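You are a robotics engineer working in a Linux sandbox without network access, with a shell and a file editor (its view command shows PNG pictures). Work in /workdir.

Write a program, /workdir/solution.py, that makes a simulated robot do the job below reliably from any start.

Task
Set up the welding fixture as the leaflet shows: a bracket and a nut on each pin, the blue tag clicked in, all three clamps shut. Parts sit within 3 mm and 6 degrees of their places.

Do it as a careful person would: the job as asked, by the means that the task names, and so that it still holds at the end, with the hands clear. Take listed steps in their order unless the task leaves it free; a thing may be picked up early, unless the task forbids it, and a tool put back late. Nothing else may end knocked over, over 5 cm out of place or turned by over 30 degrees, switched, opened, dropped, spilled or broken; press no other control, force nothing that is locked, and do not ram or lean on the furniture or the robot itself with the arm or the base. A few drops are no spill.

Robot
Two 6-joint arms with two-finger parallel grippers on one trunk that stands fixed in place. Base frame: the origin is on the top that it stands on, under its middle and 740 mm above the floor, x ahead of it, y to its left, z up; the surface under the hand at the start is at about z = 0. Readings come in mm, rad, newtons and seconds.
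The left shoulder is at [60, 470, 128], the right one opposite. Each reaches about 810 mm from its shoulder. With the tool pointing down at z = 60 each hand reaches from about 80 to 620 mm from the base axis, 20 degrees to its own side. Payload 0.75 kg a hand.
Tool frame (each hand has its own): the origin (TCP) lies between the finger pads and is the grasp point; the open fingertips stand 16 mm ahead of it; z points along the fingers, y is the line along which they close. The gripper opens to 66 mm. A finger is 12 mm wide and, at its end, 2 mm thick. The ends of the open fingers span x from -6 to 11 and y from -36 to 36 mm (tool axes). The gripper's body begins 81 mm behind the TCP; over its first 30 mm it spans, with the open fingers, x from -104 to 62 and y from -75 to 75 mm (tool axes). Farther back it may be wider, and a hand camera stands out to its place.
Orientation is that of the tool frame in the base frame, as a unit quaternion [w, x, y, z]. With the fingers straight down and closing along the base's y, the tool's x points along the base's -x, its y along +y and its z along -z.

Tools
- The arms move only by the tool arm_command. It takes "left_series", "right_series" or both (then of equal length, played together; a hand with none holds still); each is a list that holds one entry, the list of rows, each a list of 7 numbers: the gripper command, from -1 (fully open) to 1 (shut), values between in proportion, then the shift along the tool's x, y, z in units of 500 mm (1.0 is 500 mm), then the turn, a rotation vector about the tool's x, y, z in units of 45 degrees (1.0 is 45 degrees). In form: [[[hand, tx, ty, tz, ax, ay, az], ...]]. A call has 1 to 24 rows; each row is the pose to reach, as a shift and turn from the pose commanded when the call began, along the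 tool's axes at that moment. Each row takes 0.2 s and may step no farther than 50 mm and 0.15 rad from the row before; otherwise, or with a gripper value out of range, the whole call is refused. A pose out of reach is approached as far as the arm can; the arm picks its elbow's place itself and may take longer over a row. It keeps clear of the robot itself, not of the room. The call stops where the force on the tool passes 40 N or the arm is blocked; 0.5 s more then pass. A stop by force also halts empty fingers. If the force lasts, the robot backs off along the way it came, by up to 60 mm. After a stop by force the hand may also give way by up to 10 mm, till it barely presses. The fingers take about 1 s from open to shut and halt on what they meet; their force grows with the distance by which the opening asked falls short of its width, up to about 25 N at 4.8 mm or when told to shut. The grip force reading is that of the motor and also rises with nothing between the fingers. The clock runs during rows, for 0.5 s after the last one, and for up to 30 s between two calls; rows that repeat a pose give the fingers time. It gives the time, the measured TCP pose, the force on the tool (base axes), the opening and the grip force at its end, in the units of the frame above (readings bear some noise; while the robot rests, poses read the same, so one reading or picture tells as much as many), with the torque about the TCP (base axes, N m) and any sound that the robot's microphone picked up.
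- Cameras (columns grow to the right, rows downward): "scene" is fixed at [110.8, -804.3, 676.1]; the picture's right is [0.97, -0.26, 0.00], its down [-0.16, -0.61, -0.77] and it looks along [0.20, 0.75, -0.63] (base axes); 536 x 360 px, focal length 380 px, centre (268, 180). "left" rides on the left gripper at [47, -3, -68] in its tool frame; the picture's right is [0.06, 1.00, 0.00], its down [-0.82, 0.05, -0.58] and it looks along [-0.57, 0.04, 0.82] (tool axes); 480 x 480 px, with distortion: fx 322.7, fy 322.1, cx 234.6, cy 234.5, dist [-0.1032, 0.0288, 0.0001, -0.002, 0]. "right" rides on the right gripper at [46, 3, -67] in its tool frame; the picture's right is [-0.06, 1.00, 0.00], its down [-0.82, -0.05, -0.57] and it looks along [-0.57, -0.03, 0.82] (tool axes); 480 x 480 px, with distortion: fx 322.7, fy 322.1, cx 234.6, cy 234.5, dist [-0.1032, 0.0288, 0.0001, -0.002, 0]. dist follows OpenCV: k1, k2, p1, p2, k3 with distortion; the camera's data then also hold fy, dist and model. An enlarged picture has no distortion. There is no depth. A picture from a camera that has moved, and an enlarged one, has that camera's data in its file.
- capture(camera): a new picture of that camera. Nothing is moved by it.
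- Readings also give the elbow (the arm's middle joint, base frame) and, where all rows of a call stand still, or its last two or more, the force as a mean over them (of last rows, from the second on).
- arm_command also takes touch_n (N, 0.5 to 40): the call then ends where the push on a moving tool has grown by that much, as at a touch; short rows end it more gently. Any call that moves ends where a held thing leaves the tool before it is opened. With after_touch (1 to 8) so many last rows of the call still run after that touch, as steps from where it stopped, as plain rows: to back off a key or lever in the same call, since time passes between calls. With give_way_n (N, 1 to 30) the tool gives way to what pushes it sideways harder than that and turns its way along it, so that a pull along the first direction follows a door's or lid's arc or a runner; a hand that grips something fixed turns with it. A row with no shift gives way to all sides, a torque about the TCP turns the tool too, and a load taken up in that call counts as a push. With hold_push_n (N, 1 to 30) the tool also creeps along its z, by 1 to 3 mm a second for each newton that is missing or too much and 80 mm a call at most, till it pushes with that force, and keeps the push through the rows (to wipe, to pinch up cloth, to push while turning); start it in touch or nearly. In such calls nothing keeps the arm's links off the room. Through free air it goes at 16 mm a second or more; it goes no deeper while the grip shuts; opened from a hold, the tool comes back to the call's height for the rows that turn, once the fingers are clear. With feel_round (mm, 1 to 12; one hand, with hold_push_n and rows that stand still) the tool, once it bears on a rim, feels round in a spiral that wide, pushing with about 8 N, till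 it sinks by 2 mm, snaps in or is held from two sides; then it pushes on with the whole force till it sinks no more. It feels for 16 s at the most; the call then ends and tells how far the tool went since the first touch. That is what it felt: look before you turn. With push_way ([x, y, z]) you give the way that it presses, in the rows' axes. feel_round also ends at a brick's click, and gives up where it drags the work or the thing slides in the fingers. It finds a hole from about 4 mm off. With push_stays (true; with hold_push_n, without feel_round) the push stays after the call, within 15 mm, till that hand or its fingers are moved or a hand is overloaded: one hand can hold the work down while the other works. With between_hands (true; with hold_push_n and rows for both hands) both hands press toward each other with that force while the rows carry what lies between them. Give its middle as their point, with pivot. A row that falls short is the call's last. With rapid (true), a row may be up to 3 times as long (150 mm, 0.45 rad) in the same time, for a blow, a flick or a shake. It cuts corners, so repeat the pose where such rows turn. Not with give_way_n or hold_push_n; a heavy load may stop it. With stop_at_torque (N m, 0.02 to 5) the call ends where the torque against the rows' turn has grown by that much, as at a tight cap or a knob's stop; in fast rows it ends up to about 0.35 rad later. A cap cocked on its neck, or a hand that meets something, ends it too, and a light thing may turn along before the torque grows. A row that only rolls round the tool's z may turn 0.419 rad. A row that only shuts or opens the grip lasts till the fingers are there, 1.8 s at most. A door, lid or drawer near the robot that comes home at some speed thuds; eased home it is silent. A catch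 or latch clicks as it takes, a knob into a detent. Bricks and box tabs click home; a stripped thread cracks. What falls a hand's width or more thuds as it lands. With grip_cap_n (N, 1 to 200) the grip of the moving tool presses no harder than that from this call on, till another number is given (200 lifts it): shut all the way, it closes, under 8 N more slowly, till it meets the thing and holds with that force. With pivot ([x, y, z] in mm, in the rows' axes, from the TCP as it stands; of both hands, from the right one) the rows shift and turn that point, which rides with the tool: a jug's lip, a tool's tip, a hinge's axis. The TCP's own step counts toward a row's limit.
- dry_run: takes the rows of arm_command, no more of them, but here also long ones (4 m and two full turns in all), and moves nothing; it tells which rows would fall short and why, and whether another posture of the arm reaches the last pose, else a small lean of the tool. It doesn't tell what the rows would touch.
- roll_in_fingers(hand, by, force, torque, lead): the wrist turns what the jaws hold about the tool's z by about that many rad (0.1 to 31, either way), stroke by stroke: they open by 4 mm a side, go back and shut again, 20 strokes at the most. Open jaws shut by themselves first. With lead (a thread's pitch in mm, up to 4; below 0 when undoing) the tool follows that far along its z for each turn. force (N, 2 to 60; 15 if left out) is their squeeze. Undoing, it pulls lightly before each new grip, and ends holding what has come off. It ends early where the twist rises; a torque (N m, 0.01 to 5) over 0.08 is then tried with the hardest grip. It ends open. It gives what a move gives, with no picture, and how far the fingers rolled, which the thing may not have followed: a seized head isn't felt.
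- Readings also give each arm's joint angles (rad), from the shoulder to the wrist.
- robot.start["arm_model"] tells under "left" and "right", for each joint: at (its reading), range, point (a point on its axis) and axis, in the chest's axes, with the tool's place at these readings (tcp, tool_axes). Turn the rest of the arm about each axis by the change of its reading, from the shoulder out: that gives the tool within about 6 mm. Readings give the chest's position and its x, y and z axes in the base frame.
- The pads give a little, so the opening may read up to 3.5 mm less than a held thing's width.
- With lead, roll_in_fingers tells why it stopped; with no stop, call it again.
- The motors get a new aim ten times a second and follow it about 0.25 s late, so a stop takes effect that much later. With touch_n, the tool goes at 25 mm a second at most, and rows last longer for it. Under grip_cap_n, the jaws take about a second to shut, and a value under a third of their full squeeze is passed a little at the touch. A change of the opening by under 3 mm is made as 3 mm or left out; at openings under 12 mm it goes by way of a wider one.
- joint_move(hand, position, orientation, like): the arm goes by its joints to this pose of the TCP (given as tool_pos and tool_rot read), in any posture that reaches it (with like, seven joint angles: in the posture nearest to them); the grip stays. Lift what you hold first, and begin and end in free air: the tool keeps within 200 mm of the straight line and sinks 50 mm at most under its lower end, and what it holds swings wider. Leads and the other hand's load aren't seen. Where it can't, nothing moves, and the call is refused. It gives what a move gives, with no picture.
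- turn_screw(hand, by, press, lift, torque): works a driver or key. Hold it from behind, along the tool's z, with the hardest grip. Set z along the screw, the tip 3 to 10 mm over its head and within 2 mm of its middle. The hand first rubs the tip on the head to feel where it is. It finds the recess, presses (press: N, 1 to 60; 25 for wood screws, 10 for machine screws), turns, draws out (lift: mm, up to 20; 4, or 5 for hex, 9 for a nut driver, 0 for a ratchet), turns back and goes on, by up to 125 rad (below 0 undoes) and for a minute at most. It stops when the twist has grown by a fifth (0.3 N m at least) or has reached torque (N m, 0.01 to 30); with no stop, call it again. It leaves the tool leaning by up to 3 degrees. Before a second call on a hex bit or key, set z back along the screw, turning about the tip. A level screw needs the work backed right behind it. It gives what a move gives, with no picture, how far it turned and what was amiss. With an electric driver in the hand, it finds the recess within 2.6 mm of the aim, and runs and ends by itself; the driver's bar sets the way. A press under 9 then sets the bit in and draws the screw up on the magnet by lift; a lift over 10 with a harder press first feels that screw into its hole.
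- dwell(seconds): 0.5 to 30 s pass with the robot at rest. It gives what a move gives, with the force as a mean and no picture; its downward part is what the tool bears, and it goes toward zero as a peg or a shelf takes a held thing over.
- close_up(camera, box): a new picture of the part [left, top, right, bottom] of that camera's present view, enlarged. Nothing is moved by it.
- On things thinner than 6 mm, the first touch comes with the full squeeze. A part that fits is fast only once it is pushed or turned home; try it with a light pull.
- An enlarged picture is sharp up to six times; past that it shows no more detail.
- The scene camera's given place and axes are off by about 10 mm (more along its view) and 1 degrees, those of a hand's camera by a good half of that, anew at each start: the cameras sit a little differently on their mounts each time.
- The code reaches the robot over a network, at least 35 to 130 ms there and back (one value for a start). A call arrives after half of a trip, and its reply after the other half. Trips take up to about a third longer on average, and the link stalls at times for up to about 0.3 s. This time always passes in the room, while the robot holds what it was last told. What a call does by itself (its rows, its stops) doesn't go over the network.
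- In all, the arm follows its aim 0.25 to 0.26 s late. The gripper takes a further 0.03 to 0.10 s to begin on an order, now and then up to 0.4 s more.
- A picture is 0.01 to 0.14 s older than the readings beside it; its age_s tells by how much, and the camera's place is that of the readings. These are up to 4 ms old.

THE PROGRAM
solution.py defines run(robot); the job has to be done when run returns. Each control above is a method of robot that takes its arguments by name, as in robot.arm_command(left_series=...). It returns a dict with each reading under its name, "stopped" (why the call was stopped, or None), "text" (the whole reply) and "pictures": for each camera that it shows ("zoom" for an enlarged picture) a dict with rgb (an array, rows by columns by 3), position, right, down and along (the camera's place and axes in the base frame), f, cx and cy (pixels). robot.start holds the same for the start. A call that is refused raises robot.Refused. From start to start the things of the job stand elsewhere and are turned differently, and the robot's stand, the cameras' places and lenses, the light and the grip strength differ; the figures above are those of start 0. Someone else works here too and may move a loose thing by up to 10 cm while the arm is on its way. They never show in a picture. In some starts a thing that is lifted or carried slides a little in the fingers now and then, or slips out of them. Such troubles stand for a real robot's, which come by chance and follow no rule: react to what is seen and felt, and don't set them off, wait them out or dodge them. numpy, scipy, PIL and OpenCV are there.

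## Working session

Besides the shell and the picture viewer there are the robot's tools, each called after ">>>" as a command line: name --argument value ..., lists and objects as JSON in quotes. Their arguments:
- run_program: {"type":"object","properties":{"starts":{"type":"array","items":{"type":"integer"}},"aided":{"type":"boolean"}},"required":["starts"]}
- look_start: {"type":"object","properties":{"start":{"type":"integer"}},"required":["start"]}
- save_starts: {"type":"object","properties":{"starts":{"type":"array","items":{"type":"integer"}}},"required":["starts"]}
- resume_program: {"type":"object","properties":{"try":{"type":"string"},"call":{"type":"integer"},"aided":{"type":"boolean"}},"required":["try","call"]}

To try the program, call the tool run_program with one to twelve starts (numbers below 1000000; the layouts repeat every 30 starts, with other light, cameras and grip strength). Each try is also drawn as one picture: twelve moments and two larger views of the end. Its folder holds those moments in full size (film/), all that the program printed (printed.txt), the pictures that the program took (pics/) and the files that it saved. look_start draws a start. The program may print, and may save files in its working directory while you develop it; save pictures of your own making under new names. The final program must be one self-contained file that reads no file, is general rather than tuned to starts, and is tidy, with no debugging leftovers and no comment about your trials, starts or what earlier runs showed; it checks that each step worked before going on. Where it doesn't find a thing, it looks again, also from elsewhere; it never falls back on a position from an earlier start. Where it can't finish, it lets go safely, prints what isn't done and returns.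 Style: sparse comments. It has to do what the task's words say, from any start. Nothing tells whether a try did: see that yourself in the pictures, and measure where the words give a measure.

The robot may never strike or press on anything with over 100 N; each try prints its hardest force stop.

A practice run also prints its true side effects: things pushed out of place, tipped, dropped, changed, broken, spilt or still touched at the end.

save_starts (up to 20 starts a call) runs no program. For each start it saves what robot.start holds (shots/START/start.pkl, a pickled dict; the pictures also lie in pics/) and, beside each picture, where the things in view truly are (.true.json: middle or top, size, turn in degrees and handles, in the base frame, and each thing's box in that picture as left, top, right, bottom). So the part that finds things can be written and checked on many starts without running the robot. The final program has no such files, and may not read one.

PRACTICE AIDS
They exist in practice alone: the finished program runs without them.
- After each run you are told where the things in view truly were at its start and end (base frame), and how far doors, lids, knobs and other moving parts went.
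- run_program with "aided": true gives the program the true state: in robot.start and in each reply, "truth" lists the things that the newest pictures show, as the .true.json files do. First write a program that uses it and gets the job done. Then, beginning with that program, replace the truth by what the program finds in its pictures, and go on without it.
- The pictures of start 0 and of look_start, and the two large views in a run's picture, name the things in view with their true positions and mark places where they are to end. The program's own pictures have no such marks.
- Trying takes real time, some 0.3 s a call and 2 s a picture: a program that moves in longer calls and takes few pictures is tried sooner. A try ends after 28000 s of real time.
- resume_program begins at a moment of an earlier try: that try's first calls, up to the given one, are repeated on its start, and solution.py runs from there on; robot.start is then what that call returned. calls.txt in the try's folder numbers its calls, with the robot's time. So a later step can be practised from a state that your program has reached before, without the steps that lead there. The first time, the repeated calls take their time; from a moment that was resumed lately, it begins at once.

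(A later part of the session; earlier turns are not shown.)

```bash
cd /workdir; cat src/h_job.py
```

```text
# ---------------------------------------------------------------- the job

class Place:
    """Where a part belongs, how deep it goes in there, and the place whose part centres it."""

    def __init__(self, name, pose, depth, on=None):
        self.kind, self.nominal, self.depth, self.on = KINDS[name], pose, depth, on
        self.part = None

    @property
    def pose(self):
        pose = self.nominal.copy()
        if self.on and self.on.part:
            pose[:2, 3] = self.on.part.pose[:2, 3]
        return pose


class Lost(Failed):
    def __init__(self, part):
        super().__init__(f"the {part.kind.name} is not where it was")
        self.part = part


class Load:
    """A part in the fingers, and its seat in the tool's frame."""

    def __init__(self, part, grasp, seat):
        self.part, self.width, self.firm, self.seat = part, grasp.width, grasp.firm, seat

    @property
    def grasp(self):
        return Grasp(inv(self.seat), self.width, 0.0, self.firm)


def fixture_places():
    tag = Place("tag", shift(*TAG_PLACE, TAG_FLOOR), TOP - TAG_FLOOR)
    electrodes = [Place("electrode", shift(0, y, POCKET_FLOOR), TOP - POCKET_FLOOR) for y in STATIONS]
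    pins = [Place("pin", under.nominal, 30, under) for under in electrodes]
    blocks = [Place("block", shift(SLOT_X, y, SLOT_FLOOR) @ rz(math.pi / 2), TOP - SLOT_FLOOR) for y in STATIONS]
    brackets = [Place("bracket", pin.nominal @ shift(z=30) @ rz(math.pi), 23, pin) for pin in pins]
    nuts = [Place("nut", pin.nominal @ shift(z=33), 20, pin) for pin in pins]
    return [tag] + electrodes + pins + blocks + brackets + nuts


class Job(Bench):
    def __init__(self, robot):
        super().__init__(robot)
        self.places = fixture_places()
        self.errand, self.setbacks = None, 0
        self.clicked, self.presses = False, 0

    def spare(self, name):
        return [part for part in self.parts(name) if all(place.part is not part for place in self.places)]

    def stopovers(self, part):
        """Places where a part can wait for another hand or grasp."""
        kind, found = part.kind, []
        if kind.name == "pin":
            return [place for place in self.places if place.kind is kind and not place.part]
        centre = shift(*-kind.shape.centre[:2])
        turns = [0] if kind.shape.radius < 30 else [math.pi / 2, -math.pi / 2][:2 if kind.name == "bracket" else 1]
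        spots = [(-52, y, TOP) for y in range(-125, 126, 25)] + [(-135, y, 0) for y in range(-150, 151, 50)]
        for spot, turn in itertools.product(spots, turns):
            pose = shift(*spot) @ rz(turn) @ centre
            points = apply(pose, kind.cloud)
            if (all(thing.gap(points) > (4 if thing in self.loose and spot[2] else 12)
                    for thing in self.things(part, self.plate))
                    and (abs(points[:, 1]).max() < 175 and norm(points[:, :2] - TAG_PLACE).min() > 12 if spot[2]
                         else self.plate.gap(points) > 12)):
                found.append(Place(kind.name, pose, 0))
        return found

    def site(self, part, at, spare, thorough=False):
        return Site(self.things(part), at.pose, at.depth, spare, part.kind, thorough)

    def relays(self, part, end):
        """For each stopover from which the part can go on to the end: the cost of that, the place and its site."""
        found = []
        for stop in self.stopovers(part):
            cost, onward = best_transfer(self.arms, part.kind.grasps, [end, self.site(part, stop, 10)])
            if onward:
                found.append((cost + RELAY_COST, stop, self.site(part, stop, 6)))
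        return sorted(found, key=lambda entry: entry[0])

    def plan(self, part, place):
        """Berths of the part's next move toward its place, and the place where that move ends."""
        end, kind = self.site(part, place, 6), part.kind
        relays = functools.cache(lambda: self.relays(part, end))
        for choice, spare in ((kind.grasps, 10), (kind.grasps, 5), (kind.awkward, 9), (kind.awkward, 4)):
            awkward = choice is kind.awkward
            start, goal = self.site(part, part, spare, awkward), place
            cost, berths = (math.inf, None) if awkward else best_transfer(self.arms, choice, [start, end])
            if cost > RELAY_COST + 0.3 and best_transfer(self.arms, choice, [start])[1]:
                for onward, stop, site in relays():
                    first, found = best_transfer(self.arms, choice, [start, site], cost - onward)
                    if found:
                        cost, berths, goal = first + onward, found, stop
            if berths:
                return *berths, goal, cost
        raise Failed(f"no hand can bring the {kind.name} to its place")

    def approach(self, berth):
        arm = berth.arm
        self.travel(arm, arm.solve(berth.tool(berth.length), slack=0.12))
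        arm.berth = berth

    def sight(self, arm, part, reach):
        """Measures where a resting part is: from close by, else from elsewhere; tells whether the hand has stayed."""
        for side in (None, math.pi / 2, -math.pi / 2):
            if side is None:
                view = arm.look(part.corners, reach + 5)
            else:
                self.back_out(arm)
                view, reach = self.view_of(apply(part.pose, part.shape.centre) + (0, 0, 25), 190, side, [part]), max(reach, 5)
            if view:
                others = self.things(part)
                fit = view.locate(part, others, reach)
                self.trace("take", view, part, fit)
                if fit.share > 0.5 and view.filled(part.kind, fit.pose, others) > 0.55:
                    part.move(fit.pose)
                    return side is None
                if part.pose[2, 3] < 5 and not part.stock:
                    break
        raise Lost(part)

    def back_out(self, arm):
        if arm.berth:
            arm.berth.leave()

    def take(self, part, berth):
        arm, kind = berth.arm, part.kind
        arm.opening = berth.opening
        part.pose = berth.pose
        self.approach(berth)
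        holder = next((holder for holder in self.parts("holder") if part in holder.stock), None)
        above = min(kind.shape.high[2] - apply(berth.grasp.pose, (3, 0, 16))[2] + 6, 25)
        for thing, reach in ((holder, 10), (part, 3 if holder else 10), (part, 3))[not holder:]:
            if not self.sight(arm, thing, reach):
                raise Failed(f"the {kind.name} is hard to see")
            berth.pose = part.pose
            if thing is part:
                arm.learn(0.7)
            if thing is part and berth.reached[2] > above + 6:
                arm.slide(berth.tool(max(above, berth.rise)), berth.tool(above))
        if not arm.land(berth.tool(min(7, above)), berth.tool(), 1.3):
            raise Failed(f"the fingers did not get round the {kind.name}")
        off = to_vector(inv(arm.tool) @ berth.tool())
        arm.grip(0)
        print("  grip", kind.name, off * (1, 1, 1, 57, 57, 57), arm.width)
        if not berth.grasp.width - (4.5 if berth.grasp.firm else 10) < arm.width < berth.grasp.width + 4:
            raise Failed(f"the {kind.name} is not in the fingers")
        arm.load = Load(part, berth.grasp, from_vector(off * (1, 0, 1, 0, 1, 0)) @ inv(berth.grasp.pose))
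        if holder:
            holder.stock.remove(part)
        berth.leave()

    def see_load(self, arm, guide=None):
        """Measures how the part sits in the fingers, and where the part is that it goes into."""
        load, others = arm.load, self.things()
        part, kind = load.part, load.part.kind
        part.pose = arm.tool @ load.seat
        view = arm.look(np.r_[part.corners, guide.corners] if guide else part.corners, 6)
        askew, pad = math.atan(load.seat[2, 1] / load.seat[1, 1]), np.array([3, 0, 9])
        seats = [load.seat, shift(*pad) @ rx(-askew) @ shift(*-pad) @ load.seat][:1 if load.firm else 2]
        best = Fit(part.pose)
        for (reach, turn), seat in itertools.product(((2, 0), (6, 0.15), (14, 0.4)), seats):
            if best.share < 0.8:
                start = view.scan(kind.shape, view.tool @ seat, others, reach, turn, axis=1)
                spread = (reach, 1.5, reach, 0.01 if load.firm else 0.1, 0.04 + turn, kind.play)
                fit = view.fit(kind.shape, view.tool @ seat, others, spread, start=start, about=apply(inv(seat), pad))
                best = fit if fit.share > best.share + 0.04 else best
        self.trace("load", view, part, best)
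        if best.share < 0.5:
            raise Failed(f"the {kind.name} is not seen in the fingers")
        part.pose, load.seat = best.pose, inv(view.tool) @ best.pose
        if guide:
            fit = view.fit(guide.shape, guide.pose, self.things(guide) + [part], (1.5, 1.5, 0.1, 1e-4, 1e-4, 1e-4), 2.5)
            self.trace("under", view, guide, fit)
            if fit.count > 25 and fit.share > 0.6:
                guide.pose = fit.pose

    def put(self, berth, place):
        """Brings the held part over the place, finds the way in, sets it down and lets go."""
        arm, part, depth = berth.arm, berth.arm.load.part, place.depth
        guide = place.on.part if place.on and part.kind.name != "bracket" else None
        site = Site(self.things(part), berth.pose, depth, 6, part.kind)
        self.approach(berth)
        self.see_load(arm)
        planned, berth.grasp = berth.tool(berth.length), arm.load.grasp
        if site.clear(berth, -2) == math.inf:
            raise Failed(f"the {part.kind.name} has slid too far in the fingers")
        if norm(to_vector(inv(planned) @ berth.tool(berth.length))[3:]) > 0.12:
            self.approach(berth)
        arm.learn(0.7)
        for turn in range(4):
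            arm.slide(berth.tool(depth + 7))
            if depth:
                self.see_load(arm, guide)
                berth.grasp = arm.load.grasp
                if site.clear(copy.copy(berth), -2) == math.inf:
                    raise Failed(f"the {part.kind.name} has slid too far in the fingers")
            if guide:
                berth.pose = shift(*(guide.pose - berth.pose)[:2, 3]) @ berth.pose
            print("  over", berth.reached)
            if norm(arm.tool[:3, 3] - arm.tool_at(arm.aim)[:3, 3]) < 5:
                arm.learn(0.5)
            self.trace("over", berth)
            if self.enter(berth, depth, 0.6 + 0.4 * turn) if depth else self.lower(berth, depth, (0, 0)):
                break
        else:
            raise Failed(f"the {part.kind.name} does not go in")
        part.pose, part.depth, arm.load = berth.pose, depth, None
        arm.grip(berth.opening)
        berth.leave()
        arm.grip(berth.opening + 14)
        self.sight(arm, part, 3 if depth else 8)
        if depth and apart(part.pose, berth.pose) > 2.5:
            raise Failed(f"the {part.kind.name} is not in its place")
        if guide:
            part.pose[:2, 3] = guide.pose[:2, 3]

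    def lower(self, berth, depth, aside):
        """Sets down a part that has found its way in; tells whether it got to the bottom."""
        for push in (3, 8):
            berth.arm.slide(berth.tool(-push, aside), step=4)
            print("  down", berth.reached, berth.arm.force)
            if berth.reached[2] < 1.5:
                return True
        return berth.reached[2] < max(3, depth / 3)

    def enter(self, berth, depth, spread):
        """Taps round the opening, each time where it most likely is; tells whether the part went in and down."""
        arm, holes = berth.arm, self.chance.normal(size=(300, 2)) * spread
        odds, aim, trim = np.ones(len(holes)), np.zeros(2), np.zeros(2)

        def sinks(by):
            arm.slide(berth.tool(depth - by, aim + trim), step=3.5)
            if berth.reached[2] > depth + 1.5 or depth - by / 2 < berth.reached[2] < depth - 1.5:
                arm.slide(berth.tool(depth - by - 4, aim + trim), step=3.5)
            print("  press", by, aim + trim, berth.reached - (0, 0, depth), arm.force)
            trim[:] += 0.5 * (aim - berth.reached[:2])
            return berth.reached[2] < depth - by * 0.6

        for attempt in range(4):
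            if attempt:
                arm.slide(berth.tool(depth + 7, aim + trim), hold=1)
            if sinks(5) and (depth < 15 or sinks(12)) and self.lower(berth, depth, aim + trim):
                return True
            odds *= np.where(norm(holes - berth.reached[:2]) < 0.6, 0.2, 1)
            aim = holes[((norm(holes[:, None] - holes) < 0.9) @ odds).argmax()]
        return False

    def click_in(self, tag):
        """Presses on the tag's top with the shut fingertips until it snaps."""
        button = KINDS["button"]
        site = Site(self.things(tag), tag.pose, 1, 0, button)
        _, berths = best_transfer(self.arms, button.grasps, [site])
        if not berths:
            raise Failed("no hand can press the tag")
        berth, arm = berths[0], berths[0].arm
        self.presses += 1
        arm.heard.clear()
        self.approach(berth)
        arm.grip(0)
        arm.learn()
        arm.slide(berth.tool(6))
        arm.learn()
        for push in range(4, 50, 3):
            stop = arm.follow(arm.line([berth.tool(-push)], 3))
            print("  press", push, arm.tool[:3, 3] - berth.tool()[:3, 3], arm.force, arm.heard)
            if stop or arm.heard or arm.force[2] > 34:
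                break
        self.clicked = bool(arm.heard)
        berth.leave()

    def carry_on(self, arm, place):
        """Berth and place for a part that is still held after some trouble."""
        load, end = arm.load, self.site(arm.load.part, place, 6)
        self.see_load(arm)
        goals = [(0.0, place, end)] if load.firm and self.setbacks < 2 else []
        for _, goal, site in itertools.chain(goals, *(self.relays(load.part, end) for _ in [0])):
            berth = site.berth(arm, load.grasp)
            if berth:
                return berth, goal
        raise Failed(f"there is no place to set the {load.part.kind.name} down")

    def fill(self, kind):
        """Moves a part of the kind to an empty place, or to a stopover on the way there."""
        empty = [place for place in self.places if place.kind is kind and not place.part]
        holding = next((arm for arm in self.arms if arm.load), None)
        if self.errand is None or self.errand[0] not in self.loose:
            pairs = zip(sorted(self.spare(kind.name), key=lambda part: part.pose[1, 3]), empty)
            self.errand = max(pairs, key=lambda pair: apart(pair[0].pose, pair[1].pose))
        part, place = self.errand
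        if holding:
            put, goal = self.carry_on(holding, place)
        else:
            pick, put, goal, cost = self.plan(part, place)
            print("move", kind.name, pick.arm.side, goal is place, round(cost, 2), round(math.degrees(math.acos(-pick.grasp.pose[2, 2]))))
            self.take(part, pick)
        put.arm.heard.clear()
        self.put(put, goal)
        self.setbacks = 0
        if goal is place:
            place.part, self.errand = part, None
            self.clicked |= kind.name == "tag" and any("snap" in sound for sound in put.arm.heard)

    def plan_swing(self, lever, start):
        """The arm, its pose for each angle of the lever, and the berths before and after."""
        pivot, others, options = shift(*lever.pose[:3, 3]), self.things(lever), []
        angles = np.linspace(start, math.pi / 2 + 0.15, 8)
        for arm, radius, roll, first, last, yaw in itertools.product(
                self.arms, (62, 52), ROLLS, (0, 0.2, -0.2, 0.35), (0, 0.2, 0.4), (0, math.pi)):
            def grasp(angle, radius=radius, roll=roll, first=first, last=last, yaw=yaw):
                pitch = np.interp(angle, (0, math.pi / 2), (first, last))
                return Grasp(shift(radius) @ rx(roll) @ ry(angle - pitch) @ pointing_down(yaw) @ shift(-3, 0, -5), 13)

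            path = [arm.solve(pivot @ ry(-angle) @ grasp(angle).pose) for angle in angles]
            if all(q is not None for q in path) and abs(np.diff(path, axis=0)).max() < 0.6:
                cost = 3 * roll ** 2 + first ** 2 + last ** 2 + max(map(reach_cost, path)) + (62 - radius) / 100
                options.append((cost, arm, grasp, path))
        best = (math.inf,)
        for cost, arm, grasp, path in sorted(options, key=lambda option: option[0]):
            if cost < best[0]:
                room = min(arm.gaps(q, 13, others + [Thing(LEVER_ARM, pivot @ ry(-angle))]).min() for q, angle in zip(path, angles))
                berths = [Site(others + [Thing(LEVER, pivot @ ry(-angle))], pivot @ ry(-angle), 0, 14).berth(arm, grasp(angle))
                          for angle in (start, math.pi / 2) if room > 1]
                if berths and all(berths):
                    cost += max(0, 1 - room / 8) ** 2 + sum(berth.cost for berth in berths) / 4
                    best = min(best, (cost, grasp, *berths), key=lambda option: option[0])
        if len(best) == 1:
            raise Failed("no hand reaches a clamp")
        return best[1:]

    def lever_angle(self, lever, view):
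        """The angle at which the view shows the lever's red handle, if it shows it."""
        pivot, others = shift(*lever.pose[:3, 3]), self.things(lever)
        angles = np.radians(np.arange(-10, 101, 2))
        shares = np.array([view.filled(KINDS["handle"], pivot @ ry(-angle), others) for angle in angles])
        print("  lever", np.degrees(angles[shares > shares.max() - 0.05].mean()), shares.max())
        return angles[shares > shares.max() - 0.05].mean() if shares.max() > 0.6 else None

    def see_lever(self, lever):
        pivot = shift(*lever.pose[:3, 3])
        for side in (math.pi / 2, -math.pi / 2, None):
            view = self.view_of(apply(pivot, (20, 0, 50)), 220, side, [lever])
            angle = view and self.lever_angle(lever, view)
            if angle is not None:
                self.trace("lever", view, lever, Fit(pivot @ ry(-angle)))
                lever.pose = pivot @ ry(-(math.pi / 2 if angle > 1.48 else angle if angle > 0.08 else 0))
                return
        raise Failed("a clamp's handle is not seen")

    def shut(self, lever):
        """Takes the clamp's handle, swings it upright and pushes on until it clicks."""
        pivot, start = shift(*lever.pose[:3, 3]), math.atan2(lever.pose[2, 0], lever.pose[0, 0])
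        grasp, before, after = self.plan_swing(lever, start)
        arm = before.arm
        print("shut", arm.side, before.grasp.pose[:3, 2], before.cost, after.cost)
        arm.opening = before.opening
        self.approach(before)
        arm.learn(0.7)
        arm.slide(before.tool(max(20, before.rise)))
        arm.learn(0.7)
        if not arm.land(before.tool(7), before.tool(), 2):
            raise Failed("the fingers did not get round a clamp's handle")
        arm.grip(0)
        print("  grip", arm.width)
        if not 8 < arm.width < 19:
            raise Failed("a clamp's handle is not in the fingers")
        arm.heard.clear()
        self.trace("over", before)
        angles = np.linspace(start, math.pi / 2, 19)[1:]
        for part in np.array_split(angles, 9):
            stop = arm.follow(arm.line([pivot @ ry(-angle) @ grasp(angle).pose for angle in part], 8))
            at = apply(inv(pivot) @ arm.tool, (3, 0, 5))
            print("  swing", np.degrees(part[-1]), np.degrees(math.atan2(at[2], at[0])), norm(at), at[1], arm.force, arm.width, arm.heard, stop)
        for push in range(3, 30, 3):
            if stop or arm.heard or arm.force[0] > 30:
                break
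            stop = arm.follow(arm.line([shift(-push) @ after.tool()], 3))
            at = apply(inv(pivot) @ arm.tool, (3, 0, 5))
            print("  push", push, np.degrees(math.atan2(at[2], at[0])), norm(at), at[1], arm.force, arm.width, arm.heard, stop)
        arm.slide(after.tool())
        arm.berth, lever.pose = after, after.pose
        arm.grip(after.opening)
        after.leave()
        self.see_lever(lever)

    def set_down(self, arm):
        """Lowers whatever the fingers hold onto a free spot until it touches, and lets go."""
        part = arm.load.part
        part.pose, things = arm.tool @ arm.load.seat, self.things()
        spots = [np.array([x, y, 0]) for x in range(-200, 241, 40) for y in range(-400, 401, 40)]
        for spot in sorted(spots, key=lambda spot: norm(spot - part.pose[:3, 3])):
            if gaps(things, ring(part.shape.radius, 10, *spot[:2], 12), 10).min() > 5 < gaps(things, spot[None], 10).min():
                goals = [shift(*spot[:2], z) @ pointing_down(yaw) for yaw in [heading(arm.root) + math.pi / 2 * arm.sign] for z in (90, 17)]
                path = [arm.solve(goal) for goal in goals]
                if all(q is not None and arm.gaps(q, WIDEST, things)[1:].min() > 10 for q in path):
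                    self.travel(arm, path[0])
                    arm.follow(arm.line(goals[1:], 4), touch_n=12)
                    part.pose, arm.load = arm.tool @ arm.load.seat, None
                    arm.grip(arm.width + 12)
                    arm.slide(goals[0])
                    self.forget(part)
                    return

    def recover(self, trouble):
        """Gets the hand free after a step has failed, and takes note of what has gone astray."""
        self.setbacks += 1
        arm = self.active
        if isinstance(trouble, Lost):
            self.forget(trouble.part)
        if arm is None:
            return
        arm.note(arm.robot.dwell(seconds=1))
        if arm.load and arm.width < max(1, arm.load.width - 10):
            part, arm.load.part.pose, arm.load = arm.load.part, arm.tool @ arm.load.seat, None
            self.forget(part)
        if arm.berth and not arm.load:
            arm.grip(max(arm.berth.opening, arm.width + 6))
        self.back_out(arm)
        if arm.load and self.setbacks > 3:
            self.set_down(arm)

    def undone(self):
        """What is left to do, in the leaflet's order."""
        steps = [(f"a {place.kind.name} is not in its place", functools.partial(self.fill, place.kind))
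                 for place in self.places if not place.part]
        if self.places[0].part and not self.clicked and self.presses < 3:
            steps.insert(0, ("the tag is not clicked in", functools.partial(self.click_in, self.places[0].part)))
        return steps + [("a clamp is not shut", functools.partial(self.shut, lever))
                        for lever in self.levers if lever.pose[2, 0] < 0.999]

    def work(self):
        if not self.loose:
            self.find_fixture()
            self.trace("step")
            self.survey()
        trouble = None
        for _ in range(120):
            try:
                if trouble:
                    self.recover(trouble)
                trouble = None
                self.trace("step")
                if self.missing():
                    self.search(self.last_seen)
                if self.slots:
                    self.stock(self.parts("holder")[0])
                if not self.undone():
                    return
                self.undone()[0][1]()
            except Failed as error:
                print("trouble:", error)
                trouble = error
                if self.setbacks > 7:
                    raise

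    def trace(self, *args):
        pass


def run(robot):
    job = Job(robot)
    job.work()
    job.park(job.active)
```

```bash
cd /workdir; cat src/a_geometry.py src/b_shapes.py
```

```text
"""Sets up the welding fixture: tag, electrodes, pins, rest blocks, brackets, nuts, clamps.

Lengths are in mm, angles in rad, poses are 4 x 4 matrices. The working frame lies on the
table under the plate's middle pocket, with x toward the clamps and z up.
"""
import copy
import functools
import itertools
import math
import re

import cv2
import numpy as np
from scipy.spatial import ConvexHull
from scipy.spatial.transform import Rotation


class Failed(Exception):
    """A step did not work."""


# ---------------------------------------------------------------- poses

def shift(x=0.0, y=0.0, z=0.0):
    return np.array([[1, 0, 0, x], [0, 1, 0, y], [0, 0, 1, z], [0, 0, 0, 1.0]])


def rx(a):
    c, s = math.cos(a), math.sin(a)
    return np.array([[1, 0, 0, 0], [0, c, -s, 0], [0, s, c, 0], [0, 0, 0, 1]])


def ry(a):
    c, s = math.cos(a), math.sin(a)
    return np.array([[c, 0, s, 0], [0, 1, 0, 0], [-s, 0, c, 0], [0, 0, 0, 1]])


def rz(a):
    c, s = math.cos(a), math.sin(a)
    return np.array([[c, -s, 0, 0], [s, c, 0, 0], [0, 0, 1, 0], [0, 0, 0, 1]])


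def inv(pose):
    out = np.eye(4)
    out[:3, :3] = pose[:3, :3].T
    out[:3, 3] = -out[:3, :3] @ pose[:3, 3]
    return out


def from_vector(v):
    out = shift(*v[:3])
    out[:3, :3] = cv2.Rodrigues(np.array(v[3:], float))[0]
    return out


def to_vector(pose):
    return np.r_[pose[:3, 3], Rotation.from_matrix(pose[:3, :3]).as_rotvec()]


def apply(pose, points):
    return np.asarray(points) @ pose[:3, :3].T + pose[:3, 3]


def norm(v):
    return np.linalg.norm(v, axis=-1)


def apart(a, b):
    return norm(a[:2, 3] - b[:2, 3])


def heading(pose):
    return math.atan2(pose[1, 0], pose[0, 0])


def pointing_down(yaw=0.0, pitch=0.0, roll=0.0):
    """Tool axes; a positive pitch swings the fingers toward the heading yaw."""
    return rz(yaw) @ ry(-pitch) @ rx(roll) @ np.diag([-1.0, 1, -1, 1])


# ---------------------------------------------------------------- arm kinematics, from the shoulder

ELBOW, FOREARM, HAND = np.array([59.55, 0, 300]), 300.0, 199.7
UPPER_ARM, ELBOW_BEND = norm(ELBOW), math.atan2(ELBOW[0], ELBOW[2])
LOWEST = np.array([-2.9, -1.7, 0.50, -2.9, 0.30, -2.95])
HIGHEST = np.array([2.9, 1.18, 3.02, 2.9, 2.14, 2.95])
MASSES = ((0, 0.79, (20.7, 0, 226)), (1, 0.73, (187, 0, 0)), (2, 0.115, (47, 0, 10)), (3, 0.84, (108, 0, 18)))


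def links(q):
    upper = rz(q[0]) @ ry(q[1])
    fore = upper @ shift(*ELBOW) @ ry(q[2] - math.pi / 2)
    wrist = fore @ rx(q[3]) @ shift(FOREARM) @ ry(q[4])
    return upper, fore, wrist, wrist @ rx(q[5])


def forward(q):
    return links(q)[3] @ shift(HAND) @ ry(math.pi / 2)


def inverse(pose):
    wrist = pose[:3, 3] - HAND * pose[:3, 2]
    out = math.hypot(wrist[0], wrist[1])
    span = math.hypot(out, wrist[2])
    if not 20 < span < UPPER_ARM + FOREARM:
        return None
    at_shoulder = math.acos((UPPER_ARM ** 2 + span ** 2 - FOREARM ** 2) / (2 * UPPER_ARM * span))
    at_elbow = math.acos((UPPER_ARM ** 2 + FOREARM ** 2 - span ** 2) / (2 * UPPER_ARM * FOREARM))
    q = [math.atan2(wrist[1], wrist[0]), math.atan2(out, wrist[2]) - at_shoulder - ELBOW_BEND,
         math.pi - at_elbow + ELBOW_BEND]
    w = (rz(q[0]) @ ry(q[1] + q[2] - math.pi / 2)).T @ pose @ ry(-math.pi / 2)
    return np.array(q + [math.atan2(w[1, 0], -w[2, 0]), math.acos(np.clip(w[0, 0], -1, 1)),
                         math.atan2(w[0, 1], w[0, 2])])


def weight_torques(q):
    """Torque of the arm's own weight (N m) at the shoulder and the elbow."""
    frames = links(q)
    outward = np.array([math.cos(q[0]), math.sin(q[0]), 0])
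    torques = np.zeros(6)
    for link, mass, centre in MASSES:
        for joint in (1, 2)[:link + 1]:
            torques[joint] += 0.00981 * mass * (apply(frames[link], centre) - frames[joint - 1][:3, 3]) @ outward
    return torques


# ---------------------------------------------------------------- shapes

ROOMY = 20.0


def box(x0, x1, y0, y1, z0, z1):
    return list(itertools.product((x0, x1), (y0, y1), (z0, z1)))


def ring(radius, z, x=0.0, y=0.0, sides=48):
    a = np.linspace(0, 2 * math.pi, sides + 1)
    return np.c_[x + radius * np.cos(a), y + radius * np.sin(a), np.full(sides + 1, z)]


def drum(radius, z0, z1, top_radius=None, sides=16):
    return np.r_[ring(radius, z0, sides=sides), ring(top_radius or radius, z1, sides=sides)]


def frame(x0, x1, y0, y1, z):
    return [(x0, y0, z), (x1, y0, z), (x1, y1, z), (x0, y1, z), (x0, y0, z)]


def sample_line(line, step):
    line = np.array(line, float)
    along = np.r_[0, np.cumsum(norm(np.diff(line, axis=0)))]
    count = max(1, round(along[-1] / step))
    at = (np.arange(count) + 0.5) * along[-1] / count
    i = np.searchsorted(along, at) - 1
    tangents = (line[i + 1] - line[i]) / (along[i + 1] - along[i])[:, None]
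    return line[i] + tangents * (at - along[i])[:, None], tangents


class Shape:
    """Convex pieces, and the edges that a camera sees of them.

    rims are edges of recesses, seen well only from across; barrels (r0, z0, r1, z1) add outlines.
    """

    def __init__(self, pieces, lines=(), rims=(), barrels=(), step=2.0, slack=0.25):
        self.pieces = [np.array(piece, float) for piece in pieces]
        self.hulls = [ConvexHull(piece) for piece in self.pieces]
        planes = [np.unique(hull.equations.round(4) + 0.0, axis=0) for hull in self.hulls]
        self.planes = np.concatenate(planes)
        self.starts = np.cumsum([0] + [len(p) for p in planes[:-1]])
        corners = np.concatenate(self.pieces)
        self.low, self.high = corners.min(0), corners.max(0)
        self.centre, self.radius = (self.low + self.high) / 2, norm(self.high - self.low) / 2
        self.box = np.array(list(itertools.product(*zip(self.low, self.high))))
        self.barrels, self.step, self.slack = barrels, step, slack
        self.lines = [sample_line(line, step) for line in lines]
        self.rims = [sample_line(rim, step / 2) for rim in rims]

    def cloud(self, step):
        """Points on the surface, closer together along its sharp edges."""
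        faces, creases = [], []
        for hull in self.hulls:
            for corners, normal, neighbours in zip(hull.points[hull.simplices], hull.equations[:, :3], hull.neighbors):
                n = math.ceil(2 * norm(corners - np.roll(corners, 1, 0)).max() / step)
                mix = np.array([(i, j, n - i - j) for i in range(n + 1) for j in range(n + 1 - i)])
                sharp = ((mix == 0) & (hull.equations[neighbours, :3] @ normal < 0.8)).any(1)
                faces.append(mix @ corners / n)
                creases.append(faces[-1][sharp])
        corners = np.concatenate([hull.points[hull.vertices] for hull in self.hulls])
        return np.r_[thin_out(corners, step / 4), thin_out(np.concatenate(creases), step / 2), thin_out(np.concatenate(faces), step)]

    def edges(self, eye):
        parts = list(self.lines)
        for points, tangents in self.rims:
            sight = eye - points
            across = (np.cross([0, 0, 1], tangents) * sight).sum(1) > 0.08 * norm(sight)
            parts.append((points[across], tangents[across]))
        for r0, z0, r1, z1 in self.barrels:
            grazing = (r0 + (r1 - r0) * (eye[2] - z0) / (z1 - z0)) / norm(eye[:2])
            for side in (-1, 1) if abs(grazing) < 0.7 else ():
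                turn = rz(math.atan2(eye[1], eye[0]) + side * math.acos(grazing))
                parts.append(sample_line(apply(turn, [(r0, 0, z0), (r1, 0, z1)]), self.step))
        return [np.concatenate(column) for column in zip(*parts)]


def thin_out(points, step):
    return points[np.unique(np.round(points / step), axis=0, return_index=True)[1]]


class Thing:
    """A shape at a pose; depth is how far it has to rise to come free, stock are the parts that stand in it."""

    def __init__(self, shape, pose, kind=None):
        self.shape, self.pose, self.kind = shape, pose, kind
        self.depth, self.stock = 0.0, []

    def move(self, pose):
        for part in self.stock:
            part.pose = pose @ inv(self.pose) @ part.pose
        self.pose = pose

    @property
    def corners(self):
        return apply(self.pose, np.concatenate(self.shape.pieces))

    def gap(self, points, needed=0.0):
        """Least room that the points have beyond what they need, never overstated and ROOMY at most."""
        shape, local = self.shape, apply(inv(self.pose), points)
        needed = np.broadcast_to(needed, len(local))
        near = np.maximum(shape.low - local, local - shape.high).max(1) < needed + ROOMY
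        if not near.any():
            return ROOMY
        over = local[near] @ shape.planes[:, :3].T + shape.planes[:, 3]
        return min(ROOMY, (np.maximum.reduceat(over, shape.starts, axis=1).min(1) - needed[near]).min())

    def hides(self, points, eye, grown=0.0):
        """Whether the line of sight to each point passes through this thing."""
        shape, back = self.shape, inv(self.pose)
        local, eye = apply(back, points), apply(back, eye)
        sight = local - eye
        nearest = np.clip(sight @ (shape.centre - eye) / (sight ** 2).sum(1), 0, 1)
        near = norm(eye + sight * nearest[:, None] - shape.centre) < shape.radius + 2 * abs(grown)
        out = np.zeros(len(local), bool)
        if near.any():
            a = local[near] @ shape.planes[:, :3].T + shape.planes[:, 3] - grown
            b = shape.planes[:, :3] @ eye + shape.planes[:, 3] - grown
            cross = a / np.where(a == b, 1, a - b)
            enter = np.maximum.reduceat(np.where(a > 0, np.where(b > 0, 2, cross), 0), shape.starts, axis=1)
            leave = np.minimum.reduceat(np.where((a <= 0) & (b > 0), cross, 1), shape.starts, axis=1)
            out[near] = (enter < leave).any(1)
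        return out


def gaps(things, points, needed=0.0):
    """The gap of each thing; only points that are low enough, and things near those, are looked at."""
    needed = np.broadcast_to(needed, len(points))
    order = np.argsort(points[:, 2] - needed)
    points, needed = points[order], needed[order]
    low = np.minimum.accumulate(points - needed[:, None]) - ROOMY
    high = np.maximum.accumulate(points + needed[:, None]) + ROOMY
    poses = np.reshape([thing.pose for thing in things], (-1, 4, 4))
    boxes = np.reshape([thing.shape.box for thing in things], (-1, 8, 3))
    boxes = boxes @ poses[:, :3, :3].transpose(0, 2, 1) + poses[:, None, :3, 3]
    counts = np.searchsorted(points[:, 2] - needed - ROOMY, boxes[:, :, 2].max(1))
    near = (counts > 0) & ((low[counts - 1] < boxes.max(1)) & (high[counts - 1] > boxes.min(1))).all(1)
    return np.array([thing.gap(points[:count], needed[:count]) if close else ROOMY
                     for thing, count, close in zip(things, counts, near)])


def bracket_shape():
    # Along each wall: x, y of its outer face and its height; the hole is the origin.
    walls = (((-94.5, 23, 23), (-89, 25.5, 27), (-84.5, 28.5, 26.5), (-65.5, 29, 27), (-58, 26, 24), (-54.5, 28.5, 18.5),
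              (-33, 28.5, 18.5), (-26, 26, 17.5), (-15.5, 32.5, 27.5), (-11, 33, 33), (0.5, 33, 33.5), (15, 33, 21.5),
              (23, 27.5, 22), (33, 24.5, 20.5), (40, 25, 22.5), (45.5, 30.5, 24.5), (61, 29.5, 24.5), (68, 29, 15.5)),
             ((-95, -20, 21.5), (-92, -24.5, 26.5), (-83, -27.5, 26), (-63, -27, 26.5), (-54.5, -26, 22),
              (-48.5, -22.5, 18), (-40.5, -19, 18.5), (-30.5, -20, 18.5), (-22.5, -22.5, 19), (-14, -31.5, 27),
              (1, -33, 27), (19.5, -32.5, 26.5), (25.5, -31, 26), (36.5, -12.5, 7.5), (68, 7, 4)))
    pieces, lines = [], [[(-97.5, -16.5, 2), (-97.5, 19, 2)], [(69, 9, 2), (68, 27.5, 2)]]
    for wall, inward in zip(walls, (-2, 2)):
        lines.append(np.array(wall) + (0, inward / 2, 0))
        for ends in zip(wall, wall[1:]):
            pieces.append([(x, y + dy, z) for x, y, top in ends for dy in (0, inward) for z in (0, top)])
    for cuts in ((-97, -88, -62, -40), (-40, -28), (-28, -15, 14, 28), (28, 36), (36, 45, 68)):
        pieces.append([(x, np.interp(x, *np.array(wall).T[:2]), z) for x in cuts for wall in walls for z in (0, 2)])
    return Shape(pieces, lines + [ring(4.8, 2)] * 3, slack=0.6)


def block_shape():
    ear = ((31, 29.5), (31, 35.5), (34.5, 42), (39.5, 42), (39.5, 0))
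    pieces, lines = [box(-39.5, 39.5, -12, 12, 0, 29.5)], [frame(-39.5, 39.5, -12, 12, 0)]
    for side in (-1, 1):
        pieces.append([(side * x, y, z) for x, z in ear for y in (-12, 12)])
        lines += [[(side * x, -12, z), (side * x, 12, z)] for x, z in ear[:4]]
        lines += [[(0, y, 29.5)] + [(side * x, y, z) for x, z in ear] for y in (-12, 12)]
    return Shape(pieces, lines, slack=0.35)


def finger_shape(side):
    sections = ((16, -2.3, 8, 2), (0, -7, 12.5, 9), (-45, -25, 26, 25), (-72, -20, 24, 25))
    rings = [box(x0, x1, 0, side * thick, z, z) for z, x0, x1, thick in sections]
    return Shape([a + b for a, b in zip(rings, rings[1:])])


STATIONS = (-100.0, 0.0, 100.0)
TOP, POCKET_FLOOR, TAG_FLOOR, SLOT_FLOOR = 18.0, 8.0, 9.0, 8.0
TAG_PLACE, SLOT_X = (-62.0, -50.0), 74.6
PIVOT_X, PIVOT_Z = 132.0, 66.0
HOLDER_TOP, HOLDER_ROW = 20.0, (-60, 0, 60)

PLATE = Shape([box(-85, 155, -160, 160, 0, TOP)], [frame(-85, 155, -160, 160, TOP)],
              [ring(12.8, TOP, *TAG_PLACE)] + [ring(15.8, TOP, 0, y) for y in STATIONS]
              + [frame(SLOT_X - 12.6, SLOT_X + 12.6, y - 40.2, y + 40.2, TOP) for y in STATIONS], step=6)
CLAMP_FOOT = Shape([box(-17, 17, -22, 22, TOP, TOP + 3), box(-12, 12, -11, 11, TOP, 74)])
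# About the pivot, as it stands when open: arm, pad, bolt and stem, and the handle.
LEVER_ARM = Shape([box(-5, 5, -5, 5, 0, 67), apply(shift(z=58) @ ry(math.pi / 2), drum(7, -24.5, -15.5)),
                   box(-16, 11, -3, 3, 55, 61), box(0, 25, -4, 4, -4, 4)])
HANDLE = Shape([box(25, 77, -6.5, 6.5, -6.5, 6.5)])
LEVER = Shape(LEVER_ARM.pieces + HANDLE.pieces, [frame(26, 76, -6, 6, 6), frame(26, 76, -6, 6, -6)], slack=0.8)
LEAFLET = Shape([[(x, y, z) for x, z in ((0, 0), (193, 0), (193, 265)) for y in (-210, 210)]],
                [[(0, -210, 2), (191, -210, 265), (191, 210, 265), (0, 210, 2), (0, -210, 2)]], step=8)
MAST = Shape([drum(50, 0, 120), drum(28, 120, 900)])
MAST_ZONE = Shape([drum(50, 0, 900), box(-400, 0, -50, 50, 0, 900)])
CLUTTER = Shape([box(-900, 900, -900, 900, 0, 36)])
ARM_FOOT = Shape([drum(108, 0, 30), drum(72, 30, 160)])
ARM_ZONE = Shape([drum(108, 0, 170), drum(108, 170, 215, 70)])
HOLDER = Shape([box(-34, 34, -85, 85, 0, HOLDER_TOP)],
               [frame(-34, 34, -85, 85, HOLDER_TOP), frame(-34, 34, -85, 85, 0)], step=4)
TAG = Shape([np.r_[drum(12, 0, 23.8), ring(10.8, 25, sides=16)]], [ring(12, 23.8), ring(12, 0)],
            barrels=[(12, 0, 12, 23.8)], step=1.5)
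ELECTRODE = Shape([np.r_[drum(15, 0, 28.8), ring(13.8, 30, sides=16)]], [ring(15, 28.8), ring(7.3, 30), ring(15, 0)],
                  barrels=[(15, 0, 15, 28.8)], step=1.5)
PIN = Shape([drum(6, 0, 29), drum(4.4, 29, 47), drum(4.4, 47, 53, 2)], [ring(6, 0.7), ring(6, 29), ring(2, 53)],
            [ring(4.4, 47)], [(6, 1, 6, 29), (4.4, 29, 4.4, 47), (4.4, 47, 2, 53)], step=1)
NUT = Shape([drum(9.8, 0, 8, sides=6)], [ring(9.8, 8, sides=6), ring(5.4, 8), ring(9.8, 0, sides=6)], step=1)
BLOCK = block_shape()
BRACKET = bracket_shape()


class Grasp:
    """The tool's pose on a part, the part's width between the fingers, and whether they hold it squarely."""

    def __init__(self, pose, width, cost=0.0, firm=True):
        self.pose, self.width, self.cost, self.firm = pose, width, cost, firm


def grasps(holds, width, lean, rolls=(0,), yaws=(0,)):
    """Grasps that close along y; a hold is x, y, and the heights of the fingertips and of the part's top there."""
    found = []
    for (x, y, low, top), pitch, roll, yaw in itertools.product(holds, LEANS, rolls, yaws):
        if abs(pitch) <= lean:
            depth = (top - low) / 2
            middle = shift(x, y, low + depth * math.cos(pitch) + 5 * abs(math.sin(pitch)))
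            pose = middle @ pointing_down(yaw, pitch, roll) @ shift(-3, 0, depth - 16)
            found.append(Grasp(pose, width + 12 * abs(roll), abs(x - holds[0][0]) / 100 + abs(roll), not roll and width > 5))
    return found


class Kind:
    """A sort of part: its look, the turn after which it repeats (0 if round), and its grasps.

    The awkward grasps serve only to fetch it from a tight place.
    """

    def __init__(self, name, shape, colour, period, plain=(), awkward=()):
        self.name, self.shape, self.colour, self.period = name, shape, colour, period
        self.grasps, self.awkward = plain, awkward
        self.width = (shape.high - shape.low)[:2].min()
        self.play = 0.06 if name == "bracket" else 0.01 if period else 1e-4
        self.cloud = shape.cloud(12)
        self.rests = [np.eye(4)]


LEANS = (0, 0.15, -0.15, 0.3, -0.3, 0.42, -0.42, 0.5, -0.5, 0.62, -0.62, 0.8, -0.8)
ROLLS = (0, 0.15, -0.15, 0.3, -0.3, 0.45, -0.45)
BLOCK_HOLDS = [(x, 0, 14, 29.5) for x in (0, -6, 6, -12, 12)]
BRACKET_HOLDS = [(-30, 2, 5, 18), (-34, 2, 8, 18), (-40, 2, 8, 18), (-50, 2, 8, 18)]
BRACKET_WALLS = [(-3, 32, 12, 33), (4, -32, 10, 27), (-42, 27.5, 7, 18.5), (-72, -26, 10, 26), (-74, 28, 10, 26)]
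KINDS = {kind.name: kind for kind in (
    Kind("tag", TAG, "blue", 0, grasps([(0, 0, 13.5, 25)], 24, 0.8), grasps([(0, 0, 13.5, 25)], 24, 0.8, ROLLS)),
    Kind("electrode", ELECTRODE, "copper", 0, grasps([(0, 0, 14, 30)], 30, 0.8), grasps([(0, 0, 14, 30)], 30, 0.8, ROLLS)),
    Kind("pin", PIN, "any", 0, grasps([(0, 0, 32, 46)], 8.8, 0.8)),
    Kind("block", BLOCK, "white", math.pi, grasps(BLOCK_HOLDS, 24, 0.8), grasps(BLOCK_HOLDS, 24, 0.5, ROLLS)),
    Kind("bracket", BRACKET, "any", 2 * math.pi, grasps(BRACKET_HOLDS, 57, 0.42, yaws=(0, math.pi)),
         grasps(BRACKET_WALLS, 4, 0.5, yaws=(0, math.pi))),
    Kind("nut", NUT, "any", math.pi / 3, grasps([(0, 0, 1.8, 8)], 17, 0.45)),
    Kind("holder", HOLDER, "any", math.pi),
    Kind("button", TAG, "blue", 0, grasps([(0, 0, 26, 26)], 0, 0.45)),
    Kind("handle", HANDLE, "red", 2 * math.pi))}

FINGERS = {side: finger_shape(side) for side in (-1, 1)}
FINGER_CLOUDS = {side: finger.cloud(11) for side, finger in FINGERS.items()}
HOUSING = [(x, y, z) for x, z in ((-110, -117), (-68, -133), (-60, -108), (-98, -91)) for y in (-23, 23)]
BACK_PLATE = box(-19, 19, -75, 75, -98, -90) + box(-31, 31, -24, 24, -98, -90)
BODY_CLOUD = Shape([box(-18, 18, -75, 75, -90, -72), BACK_PLATE, box(-38, 14, -23, 23, -130, -83),
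                    drum(38, -215, -130), box(-66, -38, -14, 14, -128, -106), HOUSING,
                    box(18, 58, -9, 9, -90, -69)]).cloud(16)
```

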